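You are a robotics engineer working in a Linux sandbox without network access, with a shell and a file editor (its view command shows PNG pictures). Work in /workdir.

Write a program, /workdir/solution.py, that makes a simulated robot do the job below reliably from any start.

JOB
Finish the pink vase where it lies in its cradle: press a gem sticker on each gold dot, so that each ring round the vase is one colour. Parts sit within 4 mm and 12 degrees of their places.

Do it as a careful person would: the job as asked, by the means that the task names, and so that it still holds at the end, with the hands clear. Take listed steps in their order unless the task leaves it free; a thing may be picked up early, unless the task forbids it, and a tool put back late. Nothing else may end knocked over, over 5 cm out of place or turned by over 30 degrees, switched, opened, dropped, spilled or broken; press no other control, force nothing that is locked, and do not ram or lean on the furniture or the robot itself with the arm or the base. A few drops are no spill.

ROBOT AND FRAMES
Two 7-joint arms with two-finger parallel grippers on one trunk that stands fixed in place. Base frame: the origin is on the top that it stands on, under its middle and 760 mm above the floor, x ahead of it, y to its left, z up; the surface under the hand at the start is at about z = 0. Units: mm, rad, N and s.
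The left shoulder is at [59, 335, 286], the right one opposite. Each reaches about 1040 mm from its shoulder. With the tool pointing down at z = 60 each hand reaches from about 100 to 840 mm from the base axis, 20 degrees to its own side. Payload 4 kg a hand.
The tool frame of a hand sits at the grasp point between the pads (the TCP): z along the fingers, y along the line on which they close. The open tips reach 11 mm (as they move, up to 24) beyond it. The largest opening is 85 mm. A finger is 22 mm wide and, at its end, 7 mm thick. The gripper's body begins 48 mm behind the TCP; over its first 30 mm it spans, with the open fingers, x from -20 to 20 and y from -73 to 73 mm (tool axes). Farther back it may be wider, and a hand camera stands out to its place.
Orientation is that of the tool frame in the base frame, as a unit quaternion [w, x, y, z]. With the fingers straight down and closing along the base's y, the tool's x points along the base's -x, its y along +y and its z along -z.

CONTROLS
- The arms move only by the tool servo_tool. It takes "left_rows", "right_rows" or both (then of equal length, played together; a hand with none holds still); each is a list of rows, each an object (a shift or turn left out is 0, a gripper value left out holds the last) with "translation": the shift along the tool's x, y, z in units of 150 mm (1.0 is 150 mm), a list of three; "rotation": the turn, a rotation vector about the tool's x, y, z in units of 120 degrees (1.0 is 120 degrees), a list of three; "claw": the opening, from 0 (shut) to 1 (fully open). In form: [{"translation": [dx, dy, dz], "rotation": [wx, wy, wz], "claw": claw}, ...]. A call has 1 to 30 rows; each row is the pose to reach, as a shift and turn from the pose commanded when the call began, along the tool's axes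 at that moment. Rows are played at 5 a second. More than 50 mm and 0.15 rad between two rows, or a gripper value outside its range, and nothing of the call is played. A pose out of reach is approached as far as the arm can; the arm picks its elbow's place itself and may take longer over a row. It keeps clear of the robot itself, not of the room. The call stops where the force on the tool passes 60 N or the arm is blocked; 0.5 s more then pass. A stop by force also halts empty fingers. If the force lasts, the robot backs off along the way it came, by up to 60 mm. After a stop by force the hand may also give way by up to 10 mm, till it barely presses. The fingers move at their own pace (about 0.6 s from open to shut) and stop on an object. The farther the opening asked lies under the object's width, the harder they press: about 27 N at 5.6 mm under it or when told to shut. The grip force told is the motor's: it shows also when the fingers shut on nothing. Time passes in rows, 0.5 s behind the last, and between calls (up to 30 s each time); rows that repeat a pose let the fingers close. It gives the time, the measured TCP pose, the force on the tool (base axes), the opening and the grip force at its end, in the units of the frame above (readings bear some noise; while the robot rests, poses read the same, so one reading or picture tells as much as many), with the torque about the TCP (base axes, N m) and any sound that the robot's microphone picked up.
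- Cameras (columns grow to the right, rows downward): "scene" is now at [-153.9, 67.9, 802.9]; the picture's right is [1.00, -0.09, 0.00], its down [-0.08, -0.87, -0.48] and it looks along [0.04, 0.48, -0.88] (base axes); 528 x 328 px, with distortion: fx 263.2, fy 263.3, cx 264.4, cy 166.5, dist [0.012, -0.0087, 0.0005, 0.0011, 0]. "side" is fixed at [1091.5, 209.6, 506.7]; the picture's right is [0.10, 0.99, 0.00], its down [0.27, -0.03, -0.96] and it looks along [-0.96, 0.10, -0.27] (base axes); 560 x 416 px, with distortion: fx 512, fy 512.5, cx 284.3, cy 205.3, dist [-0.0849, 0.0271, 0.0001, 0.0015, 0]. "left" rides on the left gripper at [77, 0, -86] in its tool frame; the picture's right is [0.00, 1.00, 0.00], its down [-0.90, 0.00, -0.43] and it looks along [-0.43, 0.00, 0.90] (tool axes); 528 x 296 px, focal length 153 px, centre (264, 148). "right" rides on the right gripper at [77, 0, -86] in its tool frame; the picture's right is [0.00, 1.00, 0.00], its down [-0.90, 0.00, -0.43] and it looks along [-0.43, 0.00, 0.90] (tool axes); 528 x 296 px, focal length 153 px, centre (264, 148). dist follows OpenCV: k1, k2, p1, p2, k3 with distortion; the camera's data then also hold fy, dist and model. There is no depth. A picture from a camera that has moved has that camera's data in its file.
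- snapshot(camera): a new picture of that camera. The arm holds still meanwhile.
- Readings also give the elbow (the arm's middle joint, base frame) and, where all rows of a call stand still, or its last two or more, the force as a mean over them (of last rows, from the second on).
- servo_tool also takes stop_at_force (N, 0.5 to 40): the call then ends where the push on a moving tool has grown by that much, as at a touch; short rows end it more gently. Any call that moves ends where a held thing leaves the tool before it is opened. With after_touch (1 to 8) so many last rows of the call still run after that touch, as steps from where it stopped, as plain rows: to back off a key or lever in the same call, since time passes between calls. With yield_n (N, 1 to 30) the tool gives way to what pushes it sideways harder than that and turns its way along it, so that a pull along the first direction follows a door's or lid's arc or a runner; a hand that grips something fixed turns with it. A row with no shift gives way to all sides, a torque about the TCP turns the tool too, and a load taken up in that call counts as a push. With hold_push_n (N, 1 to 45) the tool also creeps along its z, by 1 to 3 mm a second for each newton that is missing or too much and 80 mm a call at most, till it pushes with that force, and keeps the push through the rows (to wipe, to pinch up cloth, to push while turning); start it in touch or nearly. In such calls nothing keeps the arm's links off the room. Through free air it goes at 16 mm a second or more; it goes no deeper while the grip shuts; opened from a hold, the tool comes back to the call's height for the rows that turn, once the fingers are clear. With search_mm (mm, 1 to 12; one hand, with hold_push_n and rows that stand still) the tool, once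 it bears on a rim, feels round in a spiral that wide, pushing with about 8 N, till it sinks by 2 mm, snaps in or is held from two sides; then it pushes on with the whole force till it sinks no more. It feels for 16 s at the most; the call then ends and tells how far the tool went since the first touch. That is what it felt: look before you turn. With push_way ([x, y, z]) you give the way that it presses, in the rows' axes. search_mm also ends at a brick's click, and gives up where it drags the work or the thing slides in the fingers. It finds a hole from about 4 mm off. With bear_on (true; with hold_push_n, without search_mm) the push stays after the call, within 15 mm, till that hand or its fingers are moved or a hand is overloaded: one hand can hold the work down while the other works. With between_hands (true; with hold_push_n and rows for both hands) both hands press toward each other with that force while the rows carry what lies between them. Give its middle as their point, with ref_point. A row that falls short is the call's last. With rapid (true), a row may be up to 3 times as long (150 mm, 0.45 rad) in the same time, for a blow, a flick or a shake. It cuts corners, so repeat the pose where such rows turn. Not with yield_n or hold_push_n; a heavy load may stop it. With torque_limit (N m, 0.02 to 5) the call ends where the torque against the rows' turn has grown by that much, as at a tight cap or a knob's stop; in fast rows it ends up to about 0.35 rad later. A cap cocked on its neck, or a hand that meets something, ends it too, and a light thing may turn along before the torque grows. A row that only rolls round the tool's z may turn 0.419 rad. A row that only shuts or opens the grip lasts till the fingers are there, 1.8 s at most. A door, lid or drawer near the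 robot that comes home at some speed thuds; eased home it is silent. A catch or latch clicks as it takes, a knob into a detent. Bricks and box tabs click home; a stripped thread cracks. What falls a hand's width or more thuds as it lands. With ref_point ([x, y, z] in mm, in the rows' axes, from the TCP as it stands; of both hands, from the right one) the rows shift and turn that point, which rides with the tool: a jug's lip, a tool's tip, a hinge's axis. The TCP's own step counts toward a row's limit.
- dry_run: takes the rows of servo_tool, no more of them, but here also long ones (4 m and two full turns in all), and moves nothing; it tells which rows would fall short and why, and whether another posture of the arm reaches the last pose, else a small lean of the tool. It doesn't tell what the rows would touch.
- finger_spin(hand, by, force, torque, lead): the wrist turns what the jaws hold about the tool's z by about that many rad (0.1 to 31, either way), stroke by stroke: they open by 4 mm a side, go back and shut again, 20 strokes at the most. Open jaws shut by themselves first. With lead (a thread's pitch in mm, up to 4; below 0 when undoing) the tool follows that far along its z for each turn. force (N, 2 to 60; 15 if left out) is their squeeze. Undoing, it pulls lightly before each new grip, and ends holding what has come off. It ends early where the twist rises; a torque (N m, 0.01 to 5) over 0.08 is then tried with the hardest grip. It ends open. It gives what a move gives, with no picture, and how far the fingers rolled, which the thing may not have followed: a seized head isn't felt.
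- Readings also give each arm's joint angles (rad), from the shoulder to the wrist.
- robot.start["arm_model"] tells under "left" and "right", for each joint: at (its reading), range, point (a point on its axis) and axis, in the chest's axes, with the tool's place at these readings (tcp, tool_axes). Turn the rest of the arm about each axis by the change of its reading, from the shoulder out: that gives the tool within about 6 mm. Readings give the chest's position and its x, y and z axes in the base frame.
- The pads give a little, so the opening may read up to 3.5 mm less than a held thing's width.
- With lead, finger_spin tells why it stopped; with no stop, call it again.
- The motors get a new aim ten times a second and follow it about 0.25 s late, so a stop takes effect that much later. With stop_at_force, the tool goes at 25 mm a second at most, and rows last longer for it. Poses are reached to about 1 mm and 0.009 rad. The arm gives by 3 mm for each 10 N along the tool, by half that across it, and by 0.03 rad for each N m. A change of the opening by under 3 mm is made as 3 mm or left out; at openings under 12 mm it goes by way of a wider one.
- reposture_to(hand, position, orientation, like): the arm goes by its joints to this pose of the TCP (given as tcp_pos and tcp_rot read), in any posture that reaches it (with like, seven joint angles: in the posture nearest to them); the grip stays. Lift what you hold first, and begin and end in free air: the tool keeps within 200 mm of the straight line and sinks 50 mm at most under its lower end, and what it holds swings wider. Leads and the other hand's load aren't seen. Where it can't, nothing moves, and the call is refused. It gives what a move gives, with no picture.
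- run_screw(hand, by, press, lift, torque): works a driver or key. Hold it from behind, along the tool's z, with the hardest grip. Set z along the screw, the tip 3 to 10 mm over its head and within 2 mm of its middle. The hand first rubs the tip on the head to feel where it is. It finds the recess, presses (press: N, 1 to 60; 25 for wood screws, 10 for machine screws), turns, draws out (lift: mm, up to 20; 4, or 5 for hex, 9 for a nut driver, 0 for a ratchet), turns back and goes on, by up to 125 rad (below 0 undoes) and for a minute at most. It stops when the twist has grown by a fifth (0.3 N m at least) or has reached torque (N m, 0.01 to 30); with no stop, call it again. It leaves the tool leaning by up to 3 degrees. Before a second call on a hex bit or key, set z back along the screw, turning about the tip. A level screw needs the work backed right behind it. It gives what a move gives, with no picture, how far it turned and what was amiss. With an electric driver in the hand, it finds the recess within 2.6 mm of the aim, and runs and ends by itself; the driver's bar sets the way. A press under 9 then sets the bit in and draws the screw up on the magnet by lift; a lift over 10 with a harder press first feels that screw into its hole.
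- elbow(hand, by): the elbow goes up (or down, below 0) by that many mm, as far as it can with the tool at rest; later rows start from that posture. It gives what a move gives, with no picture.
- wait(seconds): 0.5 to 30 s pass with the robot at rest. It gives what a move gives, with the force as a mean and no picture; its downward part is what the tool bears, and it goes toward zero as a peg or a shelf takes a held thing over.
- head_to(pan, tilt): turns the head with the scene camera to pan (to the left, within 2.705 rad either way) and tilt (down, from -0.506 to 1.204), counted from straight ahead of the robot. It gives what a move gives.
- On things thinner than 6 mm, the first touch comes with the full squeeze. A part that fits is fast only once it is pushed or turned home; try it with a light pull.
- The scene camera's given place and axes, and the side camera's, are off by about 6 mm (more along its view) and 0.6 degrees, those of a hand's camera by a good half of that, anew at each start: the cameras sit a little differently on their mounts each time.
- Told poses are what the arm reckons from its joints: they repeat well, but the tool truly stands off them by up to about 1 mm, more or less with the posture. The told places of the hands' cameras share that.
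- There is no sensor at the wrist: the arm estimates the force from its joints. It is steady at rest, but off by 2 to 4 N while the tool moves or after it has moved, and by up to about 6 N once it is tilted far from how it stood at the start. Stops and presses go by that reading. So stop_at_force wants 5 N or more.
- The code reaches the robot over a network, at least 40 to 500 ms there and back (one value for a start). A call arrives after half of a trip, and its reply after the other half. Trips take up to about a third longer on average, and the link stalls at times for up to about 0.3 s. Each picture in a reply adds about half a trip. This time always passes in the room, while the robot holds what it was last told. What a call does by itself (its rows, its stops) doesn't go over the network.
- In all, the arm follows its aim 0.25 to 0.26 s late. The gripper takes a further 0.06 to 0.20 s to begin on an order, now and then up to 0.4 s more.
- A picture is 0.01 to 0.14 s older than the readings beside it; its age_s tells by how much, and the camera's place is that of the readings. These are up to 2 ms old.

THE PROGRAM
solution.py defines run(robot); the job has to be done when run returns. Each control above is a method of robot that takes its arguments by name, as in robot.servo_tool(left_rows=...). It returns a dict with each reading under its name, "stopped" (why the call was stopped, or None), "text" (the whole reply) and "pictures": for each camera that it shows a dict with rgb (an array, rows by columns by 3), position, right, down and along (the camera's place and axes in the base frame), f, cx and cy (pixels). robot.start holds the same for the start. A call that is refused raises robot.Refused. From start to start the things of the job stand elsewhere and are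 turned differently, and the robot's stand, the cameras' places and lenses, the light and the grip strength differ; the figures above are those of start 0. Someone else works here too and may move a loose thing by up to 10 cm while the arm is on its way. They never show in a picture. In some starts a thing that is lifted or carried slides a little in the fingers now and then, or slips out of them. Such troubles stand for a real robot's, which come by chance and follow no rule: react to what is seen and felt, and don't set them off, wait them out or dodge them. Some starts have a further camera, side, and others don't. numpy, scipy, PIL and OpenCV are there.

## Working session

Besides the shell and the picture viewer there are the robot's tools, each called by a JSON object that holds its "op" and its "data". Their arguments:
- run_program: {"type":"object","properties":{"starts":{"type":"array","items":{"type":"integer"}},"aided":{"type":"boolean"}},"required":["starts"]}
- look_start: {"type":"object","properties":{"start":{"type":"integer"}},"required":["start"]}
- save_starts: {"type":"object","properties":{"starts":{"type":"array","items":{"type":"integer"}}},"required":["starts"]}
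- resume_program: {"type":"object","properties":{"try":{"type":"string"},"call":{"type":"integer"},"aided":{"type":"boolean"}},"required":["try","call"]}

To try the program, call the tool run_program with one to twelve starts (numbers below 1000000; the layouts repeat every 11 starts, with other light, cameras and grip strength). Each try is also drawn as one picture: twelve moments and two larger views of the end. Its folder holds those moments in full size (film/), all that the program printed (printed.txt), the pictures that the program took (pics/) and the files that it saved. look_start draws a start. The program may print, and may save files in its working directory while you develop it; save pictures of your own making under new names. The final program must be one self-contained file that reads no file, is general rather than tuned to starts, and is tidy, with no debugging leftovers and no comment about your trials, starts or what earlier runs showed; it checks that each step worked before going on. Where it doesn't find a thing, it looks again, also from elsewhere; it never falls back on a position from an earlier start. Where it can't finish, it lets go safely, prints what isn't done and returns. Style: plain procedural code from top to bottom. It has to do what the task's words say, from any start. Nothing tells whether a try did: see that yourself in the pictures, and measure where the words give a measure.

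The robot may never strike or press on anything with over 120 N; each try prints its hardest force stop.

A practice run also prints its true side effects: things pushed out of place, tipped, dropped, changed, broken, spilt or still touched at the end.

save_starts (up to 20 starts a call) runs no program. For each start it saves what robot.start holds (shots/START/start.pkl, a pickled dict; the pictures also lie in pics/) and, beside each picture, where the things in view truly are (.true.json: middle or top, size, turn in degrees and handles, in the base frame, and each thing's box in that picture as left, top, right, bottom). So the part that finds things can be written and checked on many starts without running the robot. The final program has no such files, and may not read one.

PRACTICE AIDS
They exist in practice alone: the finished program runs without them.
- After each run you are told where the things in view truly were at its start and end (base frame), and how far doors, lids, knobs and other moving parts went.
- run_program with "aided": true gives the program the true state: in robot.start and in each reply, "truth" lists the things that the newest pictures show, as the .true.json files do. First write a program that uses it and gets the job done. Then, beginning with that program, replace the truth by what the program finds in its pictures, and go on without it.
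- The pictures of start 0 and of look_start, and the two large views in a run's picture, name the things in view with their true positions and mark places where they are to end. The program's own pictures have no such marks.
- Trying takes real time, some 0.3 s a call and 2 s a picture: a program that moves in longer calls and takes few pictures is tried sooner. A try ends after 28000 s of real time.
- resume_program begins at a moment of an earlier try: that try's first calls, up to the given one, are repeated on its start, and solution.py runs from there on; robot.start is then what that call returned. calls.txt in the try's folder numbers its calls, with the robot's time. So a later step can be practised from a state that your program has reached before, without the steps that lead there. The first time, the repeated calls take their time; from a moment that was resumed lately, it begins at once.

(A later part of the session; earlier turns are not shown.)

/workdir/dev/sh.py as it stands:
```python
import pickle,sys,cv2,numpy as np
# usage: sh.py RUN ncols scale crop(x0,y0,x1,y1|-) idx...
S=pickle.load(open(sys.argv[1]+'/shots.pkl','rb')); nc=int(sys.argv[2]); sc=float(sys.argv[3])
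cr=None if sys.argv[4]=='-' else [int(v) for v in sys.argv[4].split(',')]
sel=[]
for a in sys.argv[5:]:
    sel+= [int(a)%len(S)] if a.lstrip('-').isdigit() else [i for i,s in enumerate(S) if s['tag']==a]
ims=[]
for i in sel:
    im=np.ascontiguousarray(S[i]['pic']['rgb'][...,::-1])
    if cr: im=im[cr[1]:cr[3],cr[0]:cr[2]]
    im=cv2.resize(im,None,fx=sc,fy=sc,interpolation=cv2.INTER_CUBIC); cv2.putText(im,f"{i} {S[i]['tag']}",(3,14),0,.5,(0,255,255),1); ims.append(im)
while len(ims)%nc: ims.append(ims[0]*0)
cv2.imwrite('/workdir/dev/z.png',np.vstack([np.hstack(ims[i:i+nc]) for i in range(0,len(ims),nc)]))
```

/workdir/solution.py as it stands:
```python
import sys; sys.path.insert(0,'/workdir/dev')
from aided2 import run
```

```bash
cd /workdir; for s in 2 3 4 5 6 7; do echo "== $s"; grep -E "STICK|TROUBLE|SLID" runs/022_start$s/log.txt | cut -c1-110; done
```

```text
== 2
99 STICK True light h 0.1 F 3.0 g2.1 3.3 [-0.1 -1.   0.3]
141 STICK False hard h 0.5 F 4.6 g31.6 -1.7 -1.6 -1.8 1.1 1.1 1.1 5.5 [ 2.9  0.  -1.7]
154 STICK True hard h 0.4 F 3.8 g31.8 0.5 3.3 [-0.1  0.   0.3]
203 STICK True light h 0.2 F 5.5 g3.7 -0.1 0.6 0.5 3.9 [ 2.9  0.  -0.7]
239 STICK False hard h 0.5 F 7.7 g31.7 0.0 3.6 [ 3.9 -1.  -1.7]
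250 STICK False hard h -0.1 F 6.2 g31.7 2.4 [ 3.9 -1.  -1.7]
262 STICK False hard h -0.7 F 3.7 g31.9 3.6 [ 3.9 -1.  -1.7]
275 STICK False hard h -1.1 F 3.6 g31.5 0.4 3.6 [ 2.9 -1.  -1.7]
286 STICK False hard h -1.1 F 2.8 g32.1 3.0 [ 3.9 -2.  -1.7]
302 STICK False hard h -0.7 F 3.9 g31.4 -0.2 1.4 1.5 4.2 [ 2.9 -2.  -1.7]
346 STICK False light h -0.1 F 8.6 g3.3 0.0 3.4 [ 2.9  0.  -1.7]
357 STICK True light h -0.3 F 5.5 g2.6 2.4 [-0.1  0.   0.3]
392 STICK True hard h 0.1 F 7.6 g31.6 2.7 [-0.1  0.   0.3]
433 TROUBLE the arm was stopped: stopped in row 2 (left hand): the held thing left the tool; the commanded pos
463 STICK True hard h 0.8 F 6.2 g31.7 1.3 1.4 1.4 1.6 [0.1 0.  0.3]
510 STICK True light h 1.0 F 9.1 g2.7 -0.1 2.4 [0.1 2.  0.3]
544 STICK True hard h 0.5 F 5.0 g31.5 3.6 [0.1 0.  0.3]
578 STICK True light h 0.4 F 6.2 g2.6 2.5 [0.1 0.  0.3]
== 3
97 STICK True light h 0.4 F 5.0 g2.0 2.3 [-0.1  0.   0.3]
133 STICK True hard h 0.7 F 4.2 g21.2 0.9 0.7 0.8 3.3 [-0.1 -1.   0.3]
174 STICK True light h 0.5 F 4.2 g1.3 2.1 [-0.1  0.   0.3]
208 STICK True hard h 0.7 F 8.1 g20.7 0.6 0.5 3.4 [-0.1  0.   0.3]
259 STICK False light h 0.3 F 4.5 g1.9 1.2 0.2 -0.1 1.3 1.0 0.7 3.8 [ 2.9 -1.  -1.7]
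270 STICK True light h 0.3 F 7.1 g1.9 1.8 [-0.1 -2.   0.3]
302 STICK True hard h 0.5 F 6.6 g20.6 2.3 [-0.1 -1.   0.3]
345 STICK True light h 0.4 F 8.0 g2.2 0.0 0.1 1.9 [-0.1  0.   0.3]
379 STICK False hard h 0.4 F 9.2 g20.9 0.1 4.0 [-3.9 -1.  -1.7]
390 STICK True hard h 0.4 F 8.5 g20.4 2.8 [-0.9 -1.   0.3]
398 TROUBLE a gem lies out of the hand's reach [ 45.4 505.3 158.5]
425 STICK False hard h 0.3 F 8.4 g21.0 3.7 [-3.9 -1.  -1.7]
436 STICK True hard h 0.2 F 5.9 g20.9 2.6 [-0.9 -1.  -0.7]
467 STICK False light h 0.1 F 6.7 g1.6 1.7 [-3.9 -1.  -1.7]
478 STICK False light h 0.1 F 5.9 g2.2 1.6 [-3.9 -2.  -1.7]
491 STICK False light h -0.3 F 6.4 g1.8 -0.1 2.2 [-4.9 -2.  -1.7]
502 STICK True light h -0.5 F 5.3 g1.8 1.7 [-0.9 -3.   0.3]
== 4
119 STICK True light h 0.7 F 4.8 g1.7 -0.2 -0.6 -0.5 -0.7 -0.9 0.8 0.4 3.0 [-0.9  1.  -0.7]
157 STICK True hard h 0.3 F 3.6 g24.9 0.9 1.1 0.9 4.0 [-0.9  1.  -0.7]
205 STICK True light h 0.3 F 3.6 g2.4 -0.5 -0.7 -0.7 -0.8 1.9 [-0.9  0.  -0.7]
240 STICK True hard h 0.0 F 3.0 g25.1 -1.5 -1.5 1.5 [-0.9  1.  -0.7]
280 STICK False light h 0.0 F 4.5 g18.3 2.9 [-3.9  1.  -1.7]
291 STICK False light h 0.5 F 6.9 g2.2 2.1 [-3.9  0.  -1.7]
303 STICK False light h 0.4 F 4.5 g1.7 0.4 1.5 [-3.9  0.  -1.7]
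316 STICK True light h -0.2 F 1.3 g1.5 1.1 0.8 0.9 2.7 [-0.9  0.  -0.7]
340 SLID -2.0
350 STICK True hard h 0.0 F 2.5 g25.0 -0.0 3.2 [-0.9 -1.  -0.7]
395 STICK True light h 0.3 F 3.1 g1.9 2.3 [-0.9  0.  -0.7]
428 STICK False hard h 1.5 F 5.9 g25.2 0.4 0.7 3.3 [ 2.9  0.  -0.7]
439 STICK True hard h 0.6 F 2.9 g24.8 2.2 [-0.1  0.   0.3]
481 STICK False light h 1.8 F 7.4 g1.3 1.2 1.3 0.8 2.2 [ 3.9  0.  -0.7]
492 STICK True light h -0.0 F 0.1 g2.1 1.9 [-0.1 -1.   0.3]
522 STICK True hard h 0.5 F 4.8 g24.4 2.9 [-0.1  0.   0.3]
559 STICK True light h 0.7 F 4.0 g2.5 0.0 1.0 0.8 0.7 0.3 1.8 [-0.1 -1.   0.3]
== 5
126 STICK True light h 0.3 F 3.0 g2.9 2.5 [-0.9  0.  -0.7]
159 TROUBLE lost [ -24.5 -457.4  159.5]
210 STICK True light h 0.1 F 3.0 g3.2 2.9 [-0.9  1.  -0.7]
254 STICK True hard h 0.2 F 2.0 g35.5 1.5 [-0.9  1.  -0.7]
314 STICK True light h 0.6 F 3.4 g4.2 2.3 [ 0.1 -2.   0.3]
361 STICK True hard h 0.7 F 3.4 g35.7 0.4 0.3 3.2 [-0.9  1.   0.3]
415 STICK True light h 0.0 F 1.8 g2.8 2.6 [0.1 0.  0.3]
461 STICK True hard h 0.4 F 2.2 g35.6 -0.7 -0.8 2.2 [0.9 0.  0.3]
516 STICK False light h 0.9 F 4.9 g2.0 0.1 1.6 [ 3.9 -2.  -1.7]
532 STICK True light h 0.5 F 1.7 g2.3 2.6 [ 0.9 -2.   0.3]
574 STICK False hard h 1.4 F 5.5 g35.7 1.7 [ 3.9 -1.  -1.7]
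592 STICK False hard h 0.5 F 3.1 g35.7 1.4 1.4 3.2 [ 3.9 -1.  -1.7]
608 STICK False hard h 0.1 F 0.5 g35.7 0.1 2.7 [ 3.9 -1.  -1.7]
624 STICK False hard h 0.1 F 1.7 g35.7 0.0 2.2 [ 3.9 -1.  -1.7]
640 STICK False hard h -0.3 F 1.5 g35.9 0.0 2.3 [ 3.9 -1.  -1.7]
657 STICK True hard h -0.0 F 0.8 g36.4 0.1 1.8 [0.9 0.  0.3]
710 STICK False light h 1.8 F 8.0 g0.7 1.1 0.7 0.8 0.6 0.3 0.5 0.5 1.1 0.2 [ 2.9  1.  -1.7]
725 STICK False light h -0.6 F 1.5 g3.8 2.8 [ 2.9  2.  -1.7]
741 STICK True light h -0.5 F 2.0 g3.3 2.5 [-0.1  2.   0.3]
== 6
95 STICK True light h 0.3 F 5.3 g1.7 1.7 [-0.1 -1.   0.3]
129 STICK True hard h 1.0 F 8.8 g23.7 0.3 0.5 3.3 [-0.1  0.   0.3]
173 STICK True light h 0.3 F 6.4 g2.5 -0.1 1.0 1.2 1.2 4.1 [-0.1  1.   0.3]
207 STICK True hard h 0.5 F 6.2 g24.0 -0.0 1.0 0.8 2.6 [-0.1  0.   0.3]
244 STICK True light h 0.2 F 6.4 g1.9 1.8 [-0.1  0.   0.3]
277 STICK False hard h 0.5 F 6.2 g23.8 -0.0 2.0 [ 3.9  0.  -1.7]
288 STICK False hard h -0.1 F 3.5 g23.5 0.1 3.2 [ 3.9  1.  -1.7]
300 STICK True hard h -0.1 F 3.3 g23.6 0.1 3.5 [0.9 1.  0.3]
342 STICK True light h 0.2 F 7.6 g1.3 1.6 [-0.1  0.   0.3]
374 STICK True hard h 0.4 F 7.3 g23.5 -0.2 2.6 [0.1 1.  0.3]
418 STICK False light h 0.4 F 5.1 g2.4 -0.1 0.9 0.4 2.5 [-2.9  0.  -1.7]
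429 STICK True light h -0.1 F 3.8 g1.4 -0.1 2.0 [0.1 0.  0.3]
461 STICK True hard h 0.5 F 6.3 g23.6 2.9 [0.1 0.  0.3]
492 STICK True light h 0.4 F 8.2 g2.0 2.3 [0.1 0.  0.3]
== 7
115 STICK False light h 0.7 F 5.1 g1.1 1.5 [ 3.9  1.  -1.7]
130 STICK False light h 0.9 F 2.8 g1.6 0.0 2.1 [ 2.9  2.  -0.7]
148 STICK True light h 0.6 F 2.9 g1.6 1.2 1.0 1.0 2.2 [-0.1  2.   0.3]
188 STICK False hard h 0.5 F 3.1 g23.0 1.9 [ 2.9  0.  -0.7]
204 STICK False hard h 0.1 F 3.5 g22.4 1.2 1.4 3.1 [ 2.9  0.  -0.7]
221 STICK False hard h 0.2 F 1.9 g23.7 1.0 0.9 4.9 [ 2.9  0.  -1.7]
235 STICK True hard h -0.3 F 2.3 g22.7 6.1 [-0.1 -1.   0.3]
291 STICK True light h 0.5 F 7.4 g0.1 0.1 -0.5 -0.4 -0.6 1.5 1.4 3.7 [-0.1  0.   0.3]
330 STICK False hard h 0.4 F 6.2 g22.7 3.8 [ 3.9  0.  -1.7]
344 STICK True hard h 0.4 F 5.8 g22.9 3.5 [-0.1  0.   0.3]
394 STICK False light h 0.4 F 6.6 g1.6 1.6 [ 3.9 -1.  -1.7]
408 STICK True light h -0.7 F 1.9 g1.5 2.0 [-0.1 -1.   0.3]
448 STICK False hard h 0.1 F 6.4 g22.8 3.6 [ 3.9  0.  -1.7]
462 STICK False hard h 0.0 F 2.7 g23.0 2.3 [ 2.9  0.  -1.7]
475 STICK True hard h -0.4 F 5.2 g22.8 2.8 [-0.1  0.   0.3]
527 STICK True light h 0.1 F 4.6 g2.0 -0.2 2.0 [-0.1  2.   0.3]
566 STICK True hard h 0.3 F 7.6 g22.3 2.8 [-0.9  0.   0.3]
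618 STICK True light h 0.2 F 9.2 g1.7 0.0 2.2 [-0.9  1.   0.3]
657 STICK True hard h 0.3 F 6.6 g22.4 2.6 [-0.9  0.   0.3]
696 STICK True light h 0.3 F 7.5 g0.9 -0.3 2.8 [-0.9 -1.  -0.7]
```

```bash
cd /workdir; ls runs/017_start0 runs/022_start2; for r in 008 009 010 011 012 013 014 015 016 017 018 019; do echo "=== $r"; head -c 900 runs/${r}_start0/printed.txt; echo; done | cut -c1-220
```

```text
runs/017_start0:
calls.txt
film
film.png
pics
printed.txt
solution.py

runs/022_start2:
calls.txt
film
film.png
log.txt
pics
printed.txt
shots.pkl
solution.py
=== 008
ik [-1.12  0.04  0.01  1.75 -0.    1.36 -0.02] 0.0
ik [-1.59  0.51 -0.    1.94  0.    0.69  0.01] 0.0
grip 19.5 [ 0.1  -0.29 -0.13] [-0.4, -0.2, 1.7]
press 0.0:0.2/-1.0N -1.0:-0.1/1.5N -2.0:-0.1/6.9N -3.0:-0.1/7.1N -4.0:-0.2/12.5N
ease -1.3:-0.2/3.5N
    gem sticker [104.0, 577.0, 108.0] 22 -97.0
grip 19.5 [ 0.1   0.01 -0.13] [-0.8, -0.2, 0.6]
press 0.0:0.2/1.0N -1.0:-0.2/3.6N
    gem sticker [67.0, 577.0, 108.0] 22 -97.0
    gem sticker [104.0, 577.0, 108.0] 22 -97.0
grip 19.5 [-0.3   0.01 -0.23] [1.3, -1.1, 1.5]
press 0.0:0.2/0.0N -1.0:-0.5/2.4N -2.0:-0.4/5.1N
ease -1.3:-0.4/5.0N
    gem sticker [67.0, 577.0, 108.0] 22 -97.0
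    gem sticker [104.0, 577.0, 108.0] 22 -97.0
    gem sticker [117.0, 528.0, 100.0] 45 -98.0
grip 19.5 [-0.1   0.51 -0.13] [1.1, -0.6, 0.6]
press 0.0:-0.2/1.0N -1.0:-0.4/4.1N -2.0:-0.4/7.7N -3.0:-0.4/10.5N -4.0:-0.4/14.2N -5.0:-0.4/17.0N
ease -1.3:-0.5/4.9N
    ge
=== 009
ik [-1.12  0.04  0.01  1.75 -0.    1.36 -0.02] 0.0
ik [-1.59  0.51 -0.    1.94  0.    0.69  0.01] 0.0
grip [105, 754, 9] 577 -22.5 19.5 [ 0.1  -0.29 -0.13] [0.6, -0.7, 1.3]
press 0.0:0.2/0.0N -1.0:-0.2/2.1N -2.0:-0.2/6.6N -3.0:-0.2/8.9N -4.0:-0.2/12.2N
    pressed [67.0, 577.0, 108.0] 23 -97.0 [-4.0, -2.7, 11.6] 19.5
ease -1.3:-0.2/3.8N
    open [63.0, 577.0, 106.0] 22 -98.0 [0.2, -0.5, -0.3] 28.5
    away [99.0, 704.0, 14.0] 0 -98.0 [0.7, -1.2, 0.1] 28.5
grip [5, 717, 9] 577 22.5 19.5 [-0.1  -0.09  0.27] [-0.9, -1.0, -0.4]
press 0.0:0.1/0.7N -1.0:0.1/2.4N -2.0:0.1/6.5N -3.0:0.1/8.4N -4.0:0.1/11.4N
    pressed [104.0, 577.0, 108.0] 22 -97.0 [2.0, -1.7, 11.5] 19.5
ease -1.3:0.1/6.3N
    open [108.0, 577.0, 106.0] 22 -97.0 [-0.4, -0.4, -0.2] 28.5
    away [117.0, 582.0, 99.0] 45 -114.0 [0.4, -0.7, -1.0] 28.5
grip [58, 760, 9] 529 -22.5 19.5 [-0.3   0.31  0.07] [0.0, -0.9, 1.1]
press 0.0:-0
=== 010
ik [-1.12  0.04  0.01  1.75 -0.    1.36 -0.02] 0.0
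ik [-1.59  0.51 -0.    1.94  0.    0.69  0.01] 0.0
grip [98, 704, 9] 19.5
  y 529 ph 22.5 F 10 9.3 yaw 0 -> [104.0, 529.0, 108.0] -97.0 STUCK
grip [58, 760, 9] 19.5
  y 529 ph -22.5 F 10 10.6 yaw 7 -> [63.0, 530.0, 106.0] -91.0 slid
  y 481 ph 22.5 F 10 7.9 yaw 0 -> [107.0, 481.0, 106.0] -103.0 slid
  y 529 ph 22.5 F 3 18.9 yaw 0 -> [104.0, 529.0, 108.0] -97.0 STUCK
grip [52, 710, 9] 19.5
  y 505 ph -22.5 F 10 10.9 yaw 0 -> [63.0, 504.0, 106.0] -98.0 slid
  y 505 ph -22.5 F 10 10.6 yaw 7 -> [63.0, 505.0, 106.0] -95.0 slid
  y 505 ph 22.5 F 10 11.8 yaw 0 -> [104.0, 504.0, 108.0] -105.0 STUCK

=== 011
ik [-1.12  0.04  0.01  1.75 -0.    1.36 -0.02] 0.0
ik [-1.59  0.51 -0.    1.94  0.    0.69  0.01] 0.0
grip [98, 704, 9] 19.5
  y 529 ph 22.5 F 10 hold 2 ease 0 f n,s,y [ 9.7 -1.2 -1.7] [ 9.7 -1.2 -1.7] -> [107.0, 529.0, 106.0] -98.0 slid
  y 529 ph 22.5 F 4 hold 2 ease 0 f n,s,y [ 5.7  0.2 -1.2] [ 5.7  0.2 -1.2] -> [108.0, 530.0, 106.0] -101.0 slid
  y 529 ph 22.5 F 10 hold 2 ease 1 f n,s,y [ 7.2 -0.4 -0.5] [ 1.3  0.2 -0.9] -> [107.0, 530.0, 106.0] -104.0 slid
  y 529 ph 22.5 F 10 hold 4 ease 0 f n,s,y [ 6.  -0.9  0.7] [ 6.  -0.9  0.7] -> [107.0, 530.0, 106.0] -104.0 slid
  y 529 ph 22.5 F 1.5 hold 0.4 ease 0 f n,s,y [ 0.9 -0.1 -0.8] [ 0.9 -0.1 -0.8] -> [107.0, 529.0, 106.0] -104.0 slid
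  y 529 ph 22.5 F 15 hold 2 ease 0 f n,s,y [13.3 -1.4 -1.1] [13.3 -1.4 -1.1] -> [104.0, 529.0, 108.0] -105.0 STUCK
  y 529 ph 22.5 F 6 hold 0.4 ease 0 f n,s,y [ 6.5 -1.2 -0.8] [ 6.5 -1.2 -0.8] -> [107.0, 
=== 012
ik [-1.12  0.04  0.01  1.75 -0.    1.36 -0.02] 0.0
ik [-1.59  0.51 -0.    1.94  0.    0.69  0.01] 0.0
grip [98, 704, 9] 19.5
  y 475 ph 45 F 10 hold 2 ease 0 f n,s,y [9.3 0.1 0.2] e [0.1 0.4 0.3] rot [-0.1  0.   0.2] -> [121.0, 476.0, 95.0] -97.0 slid
  y 475 ph 45 F 4 hold 2 ease 0 f n,s,y [ 3.5 -0.5 -0.5] e [-0.1  0.5  0.1] rot [0.1 0.  0.1] -> [121.0, 476.0, 95.0] -101.0 slid
  y 475 ph 45 F 4 hold 1 ease 0 f n,s,y [ 3.3 -0.4 -1.6] e [-0.2  0.6  0.4] rot [0.1 0.  0.1] -> [119.0, 477.0, 97.0] -101.0 STUCK
  y 475 ph 45 F 10 hold 1 ease 0 f n,s,y [ 7.9 -1.3  0.4] e [-0.1 -0.1  0.3] rot [0.1 0.1 0.1] -> [121.0, 477.0, 95.0] -101.0 slid
  y 475 ph 45 F 3 hold 1 ease 0 f n,s,y [ 2.5  0.8 -0.8] e [-0.2  0.7  0.1] rot [ 0.1 -0.1  0.2] -> [119.0, 476.0, 97.0] -101.0 STUCK
  y 475 ph 45 F 15 hold 1 ease 0 f n,s,y [12.1 -1.9  0.7] e [-0.2  0.3  0.1] rot [ 0.   0.1 -0. ] -> [121.0, 477.0, 95.0] 
=== 013
ik [-1.12  0.04  0.01  1.75 -0.    1.36 -0.02] 0.0
ik [-1.59  0.51 -0.    1.94  0.    0.69  0.01] 0.0
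[-90.0] [ 85. 505.  64.]
grip [  5. 717.   9.] 19.5
low ['3.3N w19.5 g25.9', '0.7N w25.3 g0.0'] 0.7 STUCK
unload ['2.7N w19.5 g27.0', '-0.5N w25.3 g0.1'] 0.7 STUCK
light3 ['0.4N w19.5 g26.9', '1.0N w19.5 g0.9', '0.4N w24.8 g0.1'] 0.7 STUCK
light8 ['6.7N w19.5 g27.1', '-0.1N w19.5 g0.6', '-0.1N w25.6 g0.1'] 2.9 slid
push3 ['3.9N w19.2 g26.9', '0.1N w25.3 g0.1'] 0.7 STUCK
low ['1.1N w19.2 g26.7', '0.8N w25.3 g0.1'] 0.7 STUCK
unload ['4.5N w19.2 g26.5', '0.3N w25.3 g0.1'] 3.3 slid
light3 ['2.2N w19.2 g26.6', '1.0N w19.5 g0.4', '0.4N w25.6 g0.1'] 2.9 slid
light8 ['7.1N w19.2 g26.8', '0.6N w19.2 g0.0', '0.7N w25.3 g0.0'] 3.3 slid
push3 ['3.2N w19.2 g26.5', '0.6N w25.3 g0.1'] 3.3 slid
low ['3.6N w19.2 g26.9', '1.0N w25.3 g0.1'] 3.3 slid
unload ['3.2N w19.2 g27.5', '0.4N w25.3 g0.1'] 3.3 slid
l
=== 014
ik [-1.12  0.04  0.01  1.75 -0.    1.36 -0.02] 0.0
ik [-1.59  0.51 -0.    1.94  0.    0.69  0.01] 0.0
[-90.0] [ 85. 505.  64.]
grip [  5. 717.   9.] 19.5
ask 15 0.1N w19.5 g16.7
ask 17 0.3N w19.5 g16.6
ask 18 -0.6N w19.5 g15.5
ask 18.4 -0.8N w19.5 g2.2
ask 18.7 -0.7N w19.2 g2.0
ask 19.0 -0.8N w19.2 g0.3
18 ['11.1N w19.2 g26.9', '-0.6N w25.3 g0.1'] (np.float64(2.9), np.float64(0.3)) slid
18.5 ['1.5N w19.2 g2.7', '-0.2N w25.3 g0.1'] (np.float64(0.7), np.float64(0.4)) STUCK
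   top 4 4.3N w0.0 g17.0 (np.float64(0.7), np.float64(0.4))
   top 10 10.0N w0.0 g17.0 (np.float64(0.7), np.float64(0.4))
   top 20 19.1N w0.0 g17.2 (np.float64(0.7), np.float64(0.4))
18.9 ['-0.6N w19.2 g0.1', '-0.6N w25.3 g0.1'] (np.float64(4.3), np.float64(-0.3)) slid
18 ['9.1N w19.2 g27.2', '-0.6N w25.3 g0.1'] (np.float64(4.3), np.float64(-0.3)) slid
18.5 ['3.0N w19.2 g2.0', '-0.3N w25.3 g0.0'] (np.float64(0.7), np.fl
=== 015
ik [-1.12  0.04  0.01  1.75 -0.    1.36 -0.02] 0.0
ik [-1.59  0.51 -0.    1.94  0.    0.69  0.01] 0.0
[-90.0] [ 85. 505.  64.]
w 0 h [-0.2   0.13 10.89] 3.0N w0.0 g16.6
w 12 h [-0.1   0.13  9.29] 3.0N w12.0 g0.2
w 15 h [ 0.   -0.17  8.09] 2.3N w15.2 g0.4
w 18 h [-0.1   0.13  6.19] 3.7N w19.2 g1.5
grip [  5. 717.   9.] 19.5
15 ['5.1N w19.5 g27.5', '1.6N w16.0 g1.2', '7.9N w15.7 g1.4', np.float64(8.182666363541625)] [16.2, -2.9, -4.0, 45] slid
{15: [0]}

=== 016
ik [-1.12  0.04  0.01  1.75 -0.    1.36 -0.02] 0.0
ik [-1.59  0.51 -0.    1.94  0.    0.69  0.01] 0.0
[-90.0] [ 85. 505.  64.]
grip [  5. 717.   9.] 19.5
truth in servo reply True [[6.0, 677.0, 165.0]] 26.5
17 STUCK [h1.1 s-0.3 2.7N/0.4 w19.5 g26.5] [h-1.1 s-0.1 3.8N/0.6 w20.3 g0.0] [-0.2, 0.0, 0.0, 22] [h6.4 s-0.3 0.1N/0.7 w20.3 g0.3] [2.0, -0.1, 0.0, 23] [h6.9 s0.2 0.3N/1.5 w17.9 g1.6] [2.0, -0.1, 0.0, 22] [h6.5 s0.3 5.0N
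16 STUCK [h1.0 s0.1 5.6N/1.3 w19.5 g26.7] [h-0.9 s-0.1 5.1N/-0.5 w20.3 g0.4] [0.7, 0.4, 1.0, 22] [h7.4 s0.0 0.5N/0.3 w20.3 g0.5] [2.0, -0.1, 1.0, 23] [h7.4 s0.9 0.2N/1.9 w16.8 g1.4] [2.0, -0.1, 1.0, 22] [h7.1 s0.7 5.9N/1
17 STUCK [h0.6 s0.0 2.6N/0.2 w19.2 g27.2] [h-0.5 s0.5 7.3N/-0.2 w20.3 
=== 017
ik [-1.12  0.04  0.01  1.75 -0.    1.36 -0.02] 0.0
ik [-1.59  0.51 -0.    1.94  0.    0.69  0.01] 0.0
[-90.0] [ 85. 505.  64.]
grip [  5. 717.   9.] 19.5
h0 -0.5300055444492053
R 18.3 0 2.5 STUCK [h1.4 -0.3N/0.3/-0.8 w19.5 g27.0] [h1.5 -0.2N/0.3/-0.8 w19.2 g2.0] [h-0.2 3.9N/-1.0/-1.3 w19.2 g26.5] [0.7, 0.4, 1.0, 22] [0.7, 0.4, 1.0, 22]
R 18.3 0 1.5 STUCK [h1.3 0.8N/0.5/-0.5 w19.2 g27.0] [h1.5 0.8N/1.0/-0.2 w19.2 g1.8] [h0.6 3.0N/2.6/-1.1 w19.2 g2.4] [0.7, 0.4, 0.0, 23] [0.7, 0.4, 0.0, 23]
R 18.0 0 2.5 slid [h2.0 0.3N/1.1/-1.1 w19.2 g26.6] [h2.0 0.3N/1.1/-1.1 w19.2 g17.3] [h1.8 9.9N/-1.1/-2.1 w19.2 g26.9] [0.7, 0.4, 0.0, 23] [4.3, -0.3, 0.0, 22]
R 18.0 1 1.5 slid [h2.0 1.2N/0.3/-0.5 w19.2 g27.0] [h2.0 1.1N/0.4/-0.6 w19.2 g17.0] [h1.9 7.6N/0.1/-1.2 w19.2 g25.1] [h1.8 1.4N/0.3/-0.3 w19.2 g25.3] [0.7, 0.4, 0.0, 23] [4.3, -0.3, 0.0, 22]
R 18.6 1 1.5 slid [h1.9 0.5N/-0.2/-0.8 w19.2 g27.2] [h1.
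=== 018
ik [-1.12  0.04  0.01  1.75 -0.    1.36 -0.02] 0.0
ik [-1.59  0.51 -0.    1.94  0.    0.69  0.01] 0.0
[-90.0] [ 85. 505.  64.]
grip [  5. 717.   9.] 19.5

=== 019
ik [-1.12  0.04  0.01  1.75 -0.    1.36 -0.02] 0.0
ik [-1.59  0.51 -0.    1.94  0.    0.69  0.01] 0.0
[-90.0] [ 85. 505.  64.]
grip [  5. 717.   9.] 19.5
```

```bash
cd /workdir; grep -A12 "GEM 1 " runs/022_start5/log.txt | cut -c1-250; grep -B12 -A3 "TROUBLE" runs/022_start2/log.txt | cut -c1-250; grep -h "in hand" runs/022_start*/log.txt | cut -c1-32 | awk '{printf "%s | ", $0} NR%5==0{print ""}'
```

```text
137 GEM 1 [  53. -719.    9.] dot [  -1.1 -457.   102.8] out [-0. -1.  0.] lean 20
143 travel 21 miss 0.5 0.002 [-1.4  0.8  0.4  1.7 -0.3  1.1  0.2]
148 tile felt 7.7 19.7 [  52. -719.   14.]
152 grip 0.0 26.0 h 1.4
153 lifted [ 4.7  0.3 15.7]
159 travel 20 miss 0.1 0.003 [-1.9  0.3  0.5  2.2 -0.2  1.1  1. ]
159 in hand [-179.     8.   201.1] 0.0 {'name': 'gem sticker', 'centre': [37.0, -212.0, 14.0], 'size': [20.0, 20.0, 11.0], 'yaw': 69.0, 'tilt': 0, 'foot_top_z': [9.0, 20.0]}
159 TROUBLE lost [ -24.5 -457.4  159.5]
159 {'name': 'gem sticker', 'centre': [37.0, -212.0, 14.0], 'size': [20.0, 20.0, 11.0], 'yaw': 69.0, 'tilt': 0, 'foot_top_z': [9.0, 20.0]}
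162 {'name': 'gem sticker', 'centre': [37.0, -212.0, 14.0], 'size': [20.0, 20.0, 11.0], 'yaw': 69.0, 'tilt': 0, 'foot_top_z': [9.0, 20.0]}
162 GEM 2 [  37. -212.    9.] dot [  -1.1 -481.   102.8] out [0.6 0.8 0. ] lean 30
175 travel 49 miss 0.7 0.003 [ 0.8  0.7 -0.7  2.5  0.3  0.7 -0.8]
179 tile felt -0.4 5.0 [  37. -212.   14.]
382 in hand [-0.1  0.1 -0.5] 19.6 {'name': 'gem sticker', 'centre': [116.0, 553.0, 139.0], 'size': [20.0, 20.0, 11.0], 'yaw': -98.0, 'tilt': 22, 'foot_top_z': [130.0, 148.0]}
392 STICK True hard h 0.1 F 7.6 g31.6 2.7 [-0.1  0.   0.3]
397 top -1.7 6.7
400 END [-0.1  0.   0.3]
400 GEM 6 [ 83. 147.   9.] dot [101.1 577.  102.8] out [ 0.6 -0.8  0. ] lean 20
409 travel 34 miss 1.9 0.005 [ 0.8  0.6 -0.6  2.4  0.2  0.6 -0.7]
412 tile felt -0.7 12.5 [ 82. 147.  14.]
415 grip 20.0 32.0 h 0.7
416 lifted [-0.  -0.7 -0.1]
425 travel 36 miss 1.6 0.004 [-0.8  0.5  0.4  2.   0.   1.2 -0.4]
425 in hand [ 0.3 -0.2 -0.5] 20.0 {'name': 'gem sticker', 'centre': [116.0, 578.0, 139.0], 'size': [20.0, 20.0, 11.0], 'yaw': 60.0, 'tilt': 23, 'foot_top_z': [129.0, 149.0]}
433 TEXT ['stopped in row 2 (left hand): the held thing left the tool; the commanded pose is now the measured one']
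433 TROUBLE the arm was stopped: stopped in row 2 (left hand): the held thing left the tool; the commanded pose is now the measured one [111.  578.4 126.1]
433 {'name': 'gem sticker', 'centre': [104.0, 579.0, 108.0], 'size': [20.0, 20.0, 11.0], 'yaw': 54.0, 'tilt': 24, 'foot_top_z': [97.0, 118.0]}
434 {'name': 'gem sticker', 'centre': [104.0, 553.0, 108.0], 'size': [20.0, 20.0, 11.0], 'yaw': -98.0, 'tilt': 22, 'foot_top_z': [98.0, 117.0]}
434 GEM 7 [ 36. 762.   9.] dot [ 68.9 505.  102.8] out [-0.1  1.   0. ] lean 20
89 in hand [-0.6  0.2 -0.9] 19.6 | 125 in hand [-0.9  0.6  0.1] 20. | 190 in hand [-0.   0.2 -0.1] 20. | 228 in hand [-0.5 -0.3 -0.2] 20. | 335 in hand [-0.6  0.8 -0.4] 19. | 
382 in hand [-0.1  0.1 -0.5] 19. | 425 in hand [ 0.3 -0.2 -0.5] 20. | 450 in hand [ 0.  -0.1 -0.1] 20. | 500 in hand [ 0.1 -0.6  0.1] 19. | 534 in hand [ 0.5 -0.4 -0.4] 20. | 
568 in hand [ 0.4 -0.5 -0.8] 19. | 88 in hand [0.5 0.  0.2] 20.0 {' | 121 in hand [-0.7  0.8 -0.6] 20. | 165 in hand [-0.2  0.1 -0.1] 20. | 197 in hand [-0.5  1.1 -0.5] 20. | 
244 in hand [ 0.3 -0.4 -0.6] 19. | 293 in hand [-0.8  1.   0.1] 19. | 334 in hand [ 0.3  0.1 -0.5] 20. | 369 in hand [ 0.4  0.2 -0.7] 20. | 415 in hand [-0.8  0.7  0. ] 20. | 
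458 in hand [ 0.1  0.2 -0.3] 19. | 103 in hand [-0.7  0.4 -0. ] 19. | 145 in hand [-0.5  0.5  0. ] 20. | 192 in hand [-0.1  0.9 -0.4] 20. | 229 in hand [-1.1 -0.6 -0.3] 19. | 
272 in hand [-0.6  0.2 -0.1] 20. | 340 in hand [-0.5 -0.5 -0.4] 19. | 387 in hand [-0.7  0.7 -0.5] 19. | 418 in hand [ 0.4 -0.2 -0.1] 20. | 469 in hand [-0.3  0.1  0.8] 19. | 
514 in hand [-0.6 -0.1  0.5] 19. | 545 in hand [ 0.8 -0.5 -0.1] 19. | 114 in hand [-0.8  0.3 -0.8] 19. | 159 in hand [-179.     8.   201. | 197 in hand [-0.7  1.2 -0.8] 19. | 
241 in hand [-0.2  0.4 -0.7] 20. | 302 in hand [-0.9  0.9 -0.8] 20. | 345 in hand [-0.2  0.5 -0.7] 19. | 402 in hand [-1.1  0.2 -0.3] 19. | 445 in hand [ 0.2 -0.4 -0.3] 20. | 
502 in hand [ 0.1  0.6 -1.3] 20. | 561 in hand [ 1.5 -0.3  0.5] 19. | 686 in hand [0.5 0.9 1. ] 19.2 { | 86 in hand [ 0.4 -0.1 -0.2] 19.7 | 119 in hand [ 0.2 -0.3 -0.2] 20. | 
159 in hand [-0.7 -0.2 -0.6] 20. | 195 in hand [-0.5 -0.1 -0.1] 20. | 236 in hand [-0.3 -0.5 -0.4] 19. | 267 in hand [-0.4  0.2 -0.7] 19. | 333 in hand [ 0.4  0.1 -0.2] 19. | 
365 in hand [ 0.6  0.1 -0.8] 20. | 406 in hand [ 0.   0.2 -0. ] 20. | 452 in hand [ 0.3 -0.3  0. ] 20. | 483 in hand [-0.1 -0.1  0.4] 19. | 103 in hand [ 0.1  0.1 -0.8] 20. | 
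177 in hand [-0.3 -0.1 -1. ] 20. | 270 in hand [-0.3  0.4 -0.5] 19. | 318 in hand [ 0.7  0.  -0.7] 20. | 382 in hand [ 0.2 -0.  -0.3] 20. | 436 in hand [-0.4  0.1 -0.5] 19. | 
514 in hand [-0.8 -0.6 -0.3] 19. | 554 in hand [ 0.7  1.  -1.3] 20. | 605 in hand [-0.5  0.6 -0.1] 20. | 645 in hand [ 0.3 -0.2 -0.9] 20. | 683 in hand [ 0.4  0.8 -1.1] 19. | 
```

```bash
cd /workdir; grep -B1 -A10 "GEM 0 " runs/022_start5/log.txt | cut -c1-200; tail -n 40 runs/016_start0/solution.py; for s in 0 11 22; do tail -n +6 runs/016_start$s/printed.txt | cut -c1-420; done; python3 dev/sh.py runs/022_start5 5 3 215,110,315,215 16 17 18 19 20
```

```text
88 gems 11
88 GEM 0 [  81. -229.    9.] dot [  -1.1 -433.   102.8] out [0.2 1.  0. ] lean 30
93 travel 16 miss 0.7 0.003 [ 0.9  0.6 -0.7  2.4  0.4  0.8 -0.6]
97 tile felt -0.3 4.5 [  81. -229.   14.]
101 grip 19.6 35.9 h 1.0
103 lifted [-0.5 -0.2 -0.6]
114 travel 41 miss 0.1 0.007 [-1.8  0.4  0.5  2.2 -0.1  1.2  0.9]
114 in hand [-0.8  0.3 -0.8] 19.6 {'name': 'gem sticker', 'centre': [-17.0, -433.0, 140.0], 'size': [20.0, 20.0, 11.0], 'yaw': -99.0, 'tilt': 22, 'foot_top_z': [130.0, 149.0]}
126 STICK True light h 0.3 F 3.0 g2.9 2.5 [-0.9  0.  -0.7]
133 top -1.6 0.6
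137 END [ 3.1  3.  29.3]
137 GEM 1 [  53. -719.    9.] dot [  -1.1 -457.   102.8] out [-0. -1.  0.] lean 20
import sys; sys.path.insert(0,'/workdir/dev')
from lib import *
def run(robot):
    d=np.radians; al=d(20); up=np.array([0,0,1.])
    L,V,G=setup(robot,al)
    pick(L,G[0],al,dd=2.5)
    print('truth in servo reply', 'truth' in L.st, [t['centre'] for t in L.st.get('truth',[]) if 'gem' in t['name'] and t['centre'][2]>30], L.st['left_finger_force'])
    n=np.array([np.sin(d(22.5)),0,np.cos(d(22.5))]); g=V+[0,24,0]+42*n; sv=np.cross([0,1,0],n); yv=np.array([0,1.,0])
    p,R=tcp_for(g,n,[0,-1,0],al,d=2.5,h=0)
    def st(): return '[h%.1f s%.1f %.1fN/%.1f w%.1f g%.1f]'%((L.pose()[0]-p)@n,(L.pose()[0]-p)@sv,np.array(L.st['left_contact_force'])@n,np.array(L.st['left_contact_force'])@sv,L.st['left_width'],L.st['left_finger_force'])
    L.move(p+30*n,R); L.move(p+4*n,R,hold=2)
    at=lambda k,c=None,m=1,dy=0:[(p+k*n+dy*yv,c)]*m
    def slid():
        t=truth_near(L,g); off=np.array(t['centre'])-(g+5.5*n); return [round(float(v),1) for v in (off@sv,off@n,off[1])]+[t['tilt']]
    res={}
    for rep in range(4):
      for w,k in [(17,7),(16,7.5)]:
        o=[]
        seq(L,R,at(2)+at(1)+at(.3)+at(-.3,None,3)); o+=[st()]
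        seq(L,R,at(-.3,20.6,3)+at(-1.5)+at(-2.5,None,3)); o+=[st(),slid()]
        h0=(L.pose()[0]-p)@n+0.8
        seq(L,R,at(h0+1)+at(h0+4)+at(h0+k,None,3)); o+=[st(),slid()]
        seq(L,R,at(h0+k,w,4)); o+=[st(),slid()]
        seq(L,R,at(h0+k-1)+at(h0+k-2)+at(h0+k-2.5,None,4)); o+=[st(),slid()]
        seq(L,R,at(h0+k-2)+at(h0+k-1)+at(h0+k,None,2)+at(h0+k,22,3)); s=slid(); o+=[st(),s]
        ok=s[0]-o[-3][0]<0.6; print(w,'STUCK' if ok else 'slid',*o); res.setdefault(w,[]).append(int(ok))
        if s[0]>8: print(res); return
        seq(L,R,at(h0+k-1,26,1,s[2])+at(h0+3,26,1,s[2])+at(h0+1.2,26,2,s[2])+at(h0+1.2,0,5,s[2])+at(h0+3,0,2))
    print(res)
17 STUCK [h1.1 s-0.3 2.7N/0.4 w19.5 g26.5] [h-1.1 s-0.1 3.8N/0.6 w20.3 g0.0] [-0.2, 0.0, 0.0, 22] [h6.4 s-0.3 0.1N/0.7 w20.3 g0.3] [2.0, -0.1, 0.0, 23] [h6.9 s0.2 0.3N/1.5 w17.9 g1.6] [2.0, -0.1, 0.0, 22] [h6.5 s0.3 5.0N/0.6 w17.6 g1.2] [2.0, -0.1, 0.0, 23] [h6.6 s0.0 -0.6N/0.4 w22.1 g0.0] [2.0, -0.1, 0.0, 22]
16 STUCK [h1.0 s0.1 5.6N/1.3 w19.5 g26.7] [h-0.9 s-0.1 5.1N/-0.5 w20.3 g0.4] [0.7, 0.4, 1.0, 22] [h7.4 s0.0 0.5N/0.3 w20.3 g0.5] [2.0, -0.1, 1.0, 23] [h7.4 s0.9 0.2N/1.9 w16.8 g1.4] [2.0, -0.1, 1.0, 22] [h7.1 s0.7 5.9N/1.8 w16.8 g1.3] [2.0, -0.1, 1.0, 22] [h6.8 s-0.0 -1.4N/0.4 w22.1 g0.0] [2.0, -0.1, 1.0, 22]
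17 STUCK [h0.6 s0.0 2.6N/0.2 w19.2 g27.2] [h-0.5 s0.5 7.3N/-0.2 w20.3 g0.6] [0.7, 0.4, 0.0, 21] [h6.9 s0.1 -0.2N/-0.1 w20.3 g0.1] [0.7, 0.4, 0.0, 21] [h6.8 s0.0 0.4N/-0.3 w17.6 g0.4] [-0.2, 0.0, 0.0, 21] [h6.3 s0.1 5.2N/-1.0 w17.9 g0.7] [-0.2, 0.0, 0.0, 21] [h6.5 s0.1 -0.1N/-0.7 w21.6 g0.0] [-0.2, 0.0, 0.0, 21]
16 STUCK [h0.7 s-0.0 3.9N/-0.8 w19.2 g26.5] [h-0.8 s0.2 5.5N/0.4 w20.3 g0.2] [-0.2, 0.0, 0.0, 21] [h7.2 s-0.5 -0.3N/-0.7 w20.3 g0.0] [0.7, 0.4, 0.0, 21] [h7.6 s0.2 0.3N/-0.6 w16.3 g0.1] [0.7, 0.4, 0.0, 21] [h6.9 s0.3 5.2N/-0.5 w17.3 g1.0] [0.7, 0.4, 0.0, 21] [h7.2 s0.3 -0.3N/1.0 w21.6 g0.0] [0.7, 0.4, 0.0, 21]
17 STUCK [h0.5 s0.2 1.4N/-0.2 w19.2 g26.7] [h-0.9 s0.2 5.7N/-0.7 w20.3 g0.3] [0.7, 0.4, 0.0, 22] [h6.3 s-0.3 -0.7N/0.7 w20.3 g0.1] [0.7, 0.4, 0.0, 22] [h7.6 s1.0 1.4N/2.8 w17.3 g1.3] [2.0, -0.1, -1.0, 22] [h6.7 s0.6 6.2N/2.0 w17.3 g1.0] [2.0, -0.1, -1.0, 23] [h6.4 s-0.1 -0.4N/0.3 w22.1 g0.1] [2.0, -0.1, -1.0, 22]
16 slid [h1.0 s-0.1 6.2N/-1.6 w19.5 g26.5] [h-0.5 s0.1 6.6N/0.1 w20.3 g0.7] [0.7, 0.4, 0.0, 21] [h7.4 s-0.3 0.1N/0.5 w20.3 g0.2] [2.0, -0.1, 0.0, 21] [h7.9 s0.1 0.8N/2.6 w16.8 g1.0] [2.0, -0.1, 0.0, 22] [h7.4 s0.4 5.8N/2.6 w16.8 g0.8] [2.0, -0.1, 0.0, 22] [h7.3 s-0.5 0.2N/-0.7 w21.6 g0.1] [2.9, 0.3, -1.0, 21]
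17 slid [h3.7 s1.6 10.8N/3.6 w19.5 g27.1] [h-0.5 s-0.1 6.5N/1.2 w21.1 g0.3] [0.7, 0.4, -2.0, 21] [h7.5 s-0.1 0.2N/0.7 w20.8 g0.5] [2.9, 0.3, -3.0, 22] [h7.8 s0.2 1.1N/2.5 w17.3 g1.1] [2.9, 0.3, -3.0, 23] [h7.4 s0.4 5.6N/1.5 w17.3 g1.0] [2.9, 0.3, -3.0, 23] [h7.3 s-0.1 -0.1N/0.3 w22.4 g0.1] [4.3, -0.3, -3.0, 22]
16 STUCK [h5.3 s3.3 15.0N/7.4 w16.0 g27.0] [h2.8 s1.9 14.6N/3.1 w22.1 g3.4] [17.9, -4.4, -11.0, 45] [h10.7 s0.2 -0.6N/0.1 w20.8 g0.0] [17.9, -4.4, -11.0, 45] [h10.6 s0.2 -0.6N/0.1 w16.0 g0.2] [17.9, -4.4, -11.0, 45] [h8.6 s-0.5 0.4N/0.0 w16.0 g0.1] [17.9, -4.4, -11.0, 45] [h10.3 s-0.2 0.5N/-0.0 w22.1 g0.0] [17.9, -4.4, -11.0, 45]
{17: [1, 1, 1, 0], 16: [1, 1, 0, 1]}
17 STUCK [h1.8 s0.1 7.5N/0.5 w19.4 g36.0] [h-1.7 s-0.1 3.2N/2.7 w20.5 g0.0] [1.1, -0.5, -1.0, 22] [h6.2 s-0.0 1.1N/0.5 w20.5 g0.5] [2.0, -0.1, -1.0, 23] [h6.7 s0.5 1.3N/2.9 w17.6 g1.3] [2.0, -0.1, -1.0, 22] [h6.4 s0.4 6.5N/2.3 w17.6 g0.5] [2.0, -0.1, -1.0, 23] [h6.4 s-0.1 0.9N/1.2 w22.3 g0.0] [2.0, -0.1, -1.0, 22]
16 STUCK [h0.8 s0.4 4.6N/1.6 w19.4 g36.3] [h-1.5 s-0.2 4.4N/3.4 w20.5 g0.0] [0.7, 0.4, 1.0, 22] [h6.4 s0.3 -0.2N/1.7 w20.5 g0.5] [2.0, -0.1, 1.0, 23] [h6.8 s1.1 1.1N/4.0 w16.6 g1.0] [2.0, -0.1, 1.0, 22] [h6.6 s1.1 6.7N/2.3 w16.9 g0.7] [2.0, -0.1, 1.0, 22] [h6.1 s-0.2 0.2N/2.2 w21.6 g0.0] [2.0, -0.1, 1.0, 22]
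17 STUCK [h0.7 s0.1 4.1N/0.8 w19.1 g35.4] [h-1.4 s-0.4 4.2N/1.1 w20.5 g0.7] [0.7, 0.4, 0.0, 21] [h6.4 s0.4 0.8N/1.6 w20.5 g0.5] [2.9, 0.3, -1.0, 24] [h6.8 s0.9 1.8N/3.5 w17.6 g1.2] [2.9, 0.3, -1.0, 23] [h6.6 s1.0 6.8N/2.1 w17.6 g1.2] [2.9, 0.3, -1.0, 24] [h6.5 s0.1 0.0N/0.9 w21.6 g0.1] [2.9, 0.3, -1.0, 24]
16 slid [h0.6 s-0.1 4.4N/0.9 w19.1 g35.4] [h-1.0 s0.2 7.3N/-0.4 w20.5 g0.4] [0.7, 0.4, 0.0, 20] [h7.2 s-0.1 0.4N/0.8 w20.5 g0.6] [2.9, 0.3, -1.0, 21] [h7.1 s0.0 0.6N/0.9 w16.6 g0.2] [0.7, 0.4, 0.0, 20] [h6.2 s0.4 6.3N/0.6 w16.6 g0.6] [0.7, 0.4, 0.0, 21] [h6.4 s0.4 0.9N/-0.4 w22.3 g0.0] [3.9, 0.6, 0.0, 20]
17 STUCK [h3.6 s1.8 11.4N/4.2 w18.4 g35.8] [h2.4 s4.0 13.3N/6.4 w21.2 g4.1] [8.3, 0.3, -1.0, 43] [h10.0 s0.0 -1.7N/0.2 w20.2 g0.2] [17.9, -4.4, -12.0, 45] [h9.9 s0.1 -1.5N/-0.1 w17.3 g0.1] [17.9, -4.4, -12.0, 45] [h7.4 s0.0 1.5N/-0.5 w17.3 g0.0] [17.9, -4.4, -12.0, 45] [h9.4 s0.2 0.4N/0.4 w22.0 g0.0] [17.9, -4.4, -12.0, 45]
{17: [1, 1, 1], 16: [1, 0]}
17 STUCK [h1.1 s0.0 5.0N/1.0 w19.5 g28.5] [h-1.7 s0.3 3.8N/0.2 w20.3 g0.7] [0.7, 0.4, 0.0, 22] [h6.2 s-0.1 0.9N/0.7 w20.3 g0.1] [1.1, -0.5, 0.0, 23] [h6.5 s0.3 3.0N/2.8 w17.6 g1.0] [1.1, -0.5, 0.0, 22] [h6.2 s0.4 7.3N/1.6 w17.6 g0.7] [1.1, -0.5, 0.0, 23] [h6.3 s0.1 1.9N/0.7 w21.6 g0.0] [1.1, -0.5, 0.0, 22]
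16 STUCK [h0.2 s0.2 2.9N/-1.7 w19.5 g29.0] [h-1.2 s0.5 4.7N/0.1 w20.3 g0.4] [1.1, -0.5, 0.0, 22] [h7.5 s-0.2 0.6N/0.4 w20.3 g0.0] [2.9, 0.3, 0.0, 22] [h7.8 s-0.1 1.8N/0.8 w16.3 g0.3] [2.0, -0.1, -1.0, 22] [h6.4 s1.1 5.4N/0.5 w16.3 g0.5] [2.0, -0.1, -1.0, 22] [h6.9 s0.0 -0.4N/0.2 w22.1 g0.0] [2.0, -0.1, -1.0, 22]
17 slid [h1.1 s0.1 6.2N/1.6 w19.2 g28.9] [h-0.9 s0.1 5.8N/0.7 w20.3 g0.1] [0.7, 0.4, 1.0, 21] [h6.7 s0.2 1.1N/0.8 w20.3 g0.0] [2.0, -0.1, 0.0, 23] [h7.0 s0.5 1.5N/2.1 w17.6 g1.3] [2.0, -0.1, 0.0, 22] [h6.6 s0.6 6.2N/1.4 w17.6 g0.5] [2.0, -0.1, 0.0, 22] [h6.5 s-0.4 1.1N/1.7 w22.1 g0.0] [2.9, 0.3, 0.0, 26]
16 STUCK [h3.4 s1.6 10.7N/4.4 w19.5 g29.2] [h-1.2 s0.2 5.4N/1.0 w20.3 g0.0] [0.7, 0.4, -3.0, 21] [h7.2 s-0.4 0.3N/0.9 w20.3 g0.3] [4.3, -0.3, -3.0, 22] [h7.7 s0.7 -0.0N/3.4 w16.0 g1.4] [4.3, -0.3, -3.0, 22] [h7.3 s0.6 4.9N/3.5 w16.0 g1.5] [4.3, -0.3, -3.0, 22] [h7.1 s-0.1 -0.1N/0.3 w22.1 g0.0] [4.3, -0.3, -3.0, 22]
17 STUCK [h0.2 s0.1 4.7N/-1.2 w19.2 g28.8] [h-1.3 s0.5 4.3N/0.1 w20.3 g0.1] [1.1, -0.5, 0.0, 22] [h5.9 s-0.0 -0.0N/1.0 w20.3 g0.3] [1.1, -0.5, 0.0, 22] [h6.3 s0.4 0.3N/3.1 w17.6 g1.5] [1.1, -0.5, 0.0, 22] [h5.9 s0.5 5.2N/1.8 w17.6 g0.6] [1.1, -0.5, 0.0, 22] [h6.2 s0.0 1.0N/2.7 w21.6 g0.0] [1.1, -0.5, 0.0, 22]
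16 STUCK [h-0.2 s-0.3 0.1N/0.5 w19.2 g28.5] [h-1.1 s0.3 4.5N/1.4 w20.3 g0.1] [1.1, -0.5, 0.0, 21] [h6.8 s-0.0 -0.9N/-0.6 w20.3 g0.1] [2.0, -0.1, 0.0, 22] [h6.9 s0.2 0.1N/1.0 w16.3 g1.1] [1.1, -0.5, 0.0, 21] [h6.4 s0.4 5.2N/0.2 w16.3 g1.3] [1.1, -0.5, 0.0, 22] [h6.8 s0.4 -0.3N/-0.5 w22.4 g0.0] [1.1, -0.5, 0.0, 22]
17 STUCK [h0.0 s0.1 1.5N/0.0 w19.2 g29.3] [h-1.2 s0.2 7.0N/0.8 w20.3 g0.8] [0.7, 0.4, 0.0, 21] [h6.3 s-0.1 -0.0N/1.0 w20.3 g0.1] [1.1, -0.5, 0.0, 22] [h6.4 s0.1 0.3N/3.0 w17.6 g0.4] [0.7, 0.4, -1.0, 21] [h5.5 s0.4 4.6N/2.2 w17.9 g0.1] [0.7, 0.4, -1.0, 21] [h5.8 s0.6 -0.4N/1.1 w22.4 g0.0] [0.7, 0.4, -1.0, 21]
16 STUCK [h0.2 s0.3 3.3N/0.4 w19.2 g29.5] [h-0.8 s0.1 7.6N/0.0 w20.3 g0.0] [0.7, 0.4, 1.0, 21] [h6.8 s0.3 -1.7N/1.7 w20.3 g0.0] [2.0, -0.1, 0.0, 21] [h7.6 s0.2 0.5N/3.7 w16.3 g1.4] [2.0, -0.1, 0.0, 22] [h6.9 s0.8 4.5N/2.2 w16.3 g0.5] [2.0, -0.1, 0.0, 22] [h6.6 s-0.4 -0.1N/2.7 w21.6 g0.1] [2.0, -0.1, 0.0, 22]
{17: [1, 0, 1, 1], 16: [1, 1, 1, 1]}
```

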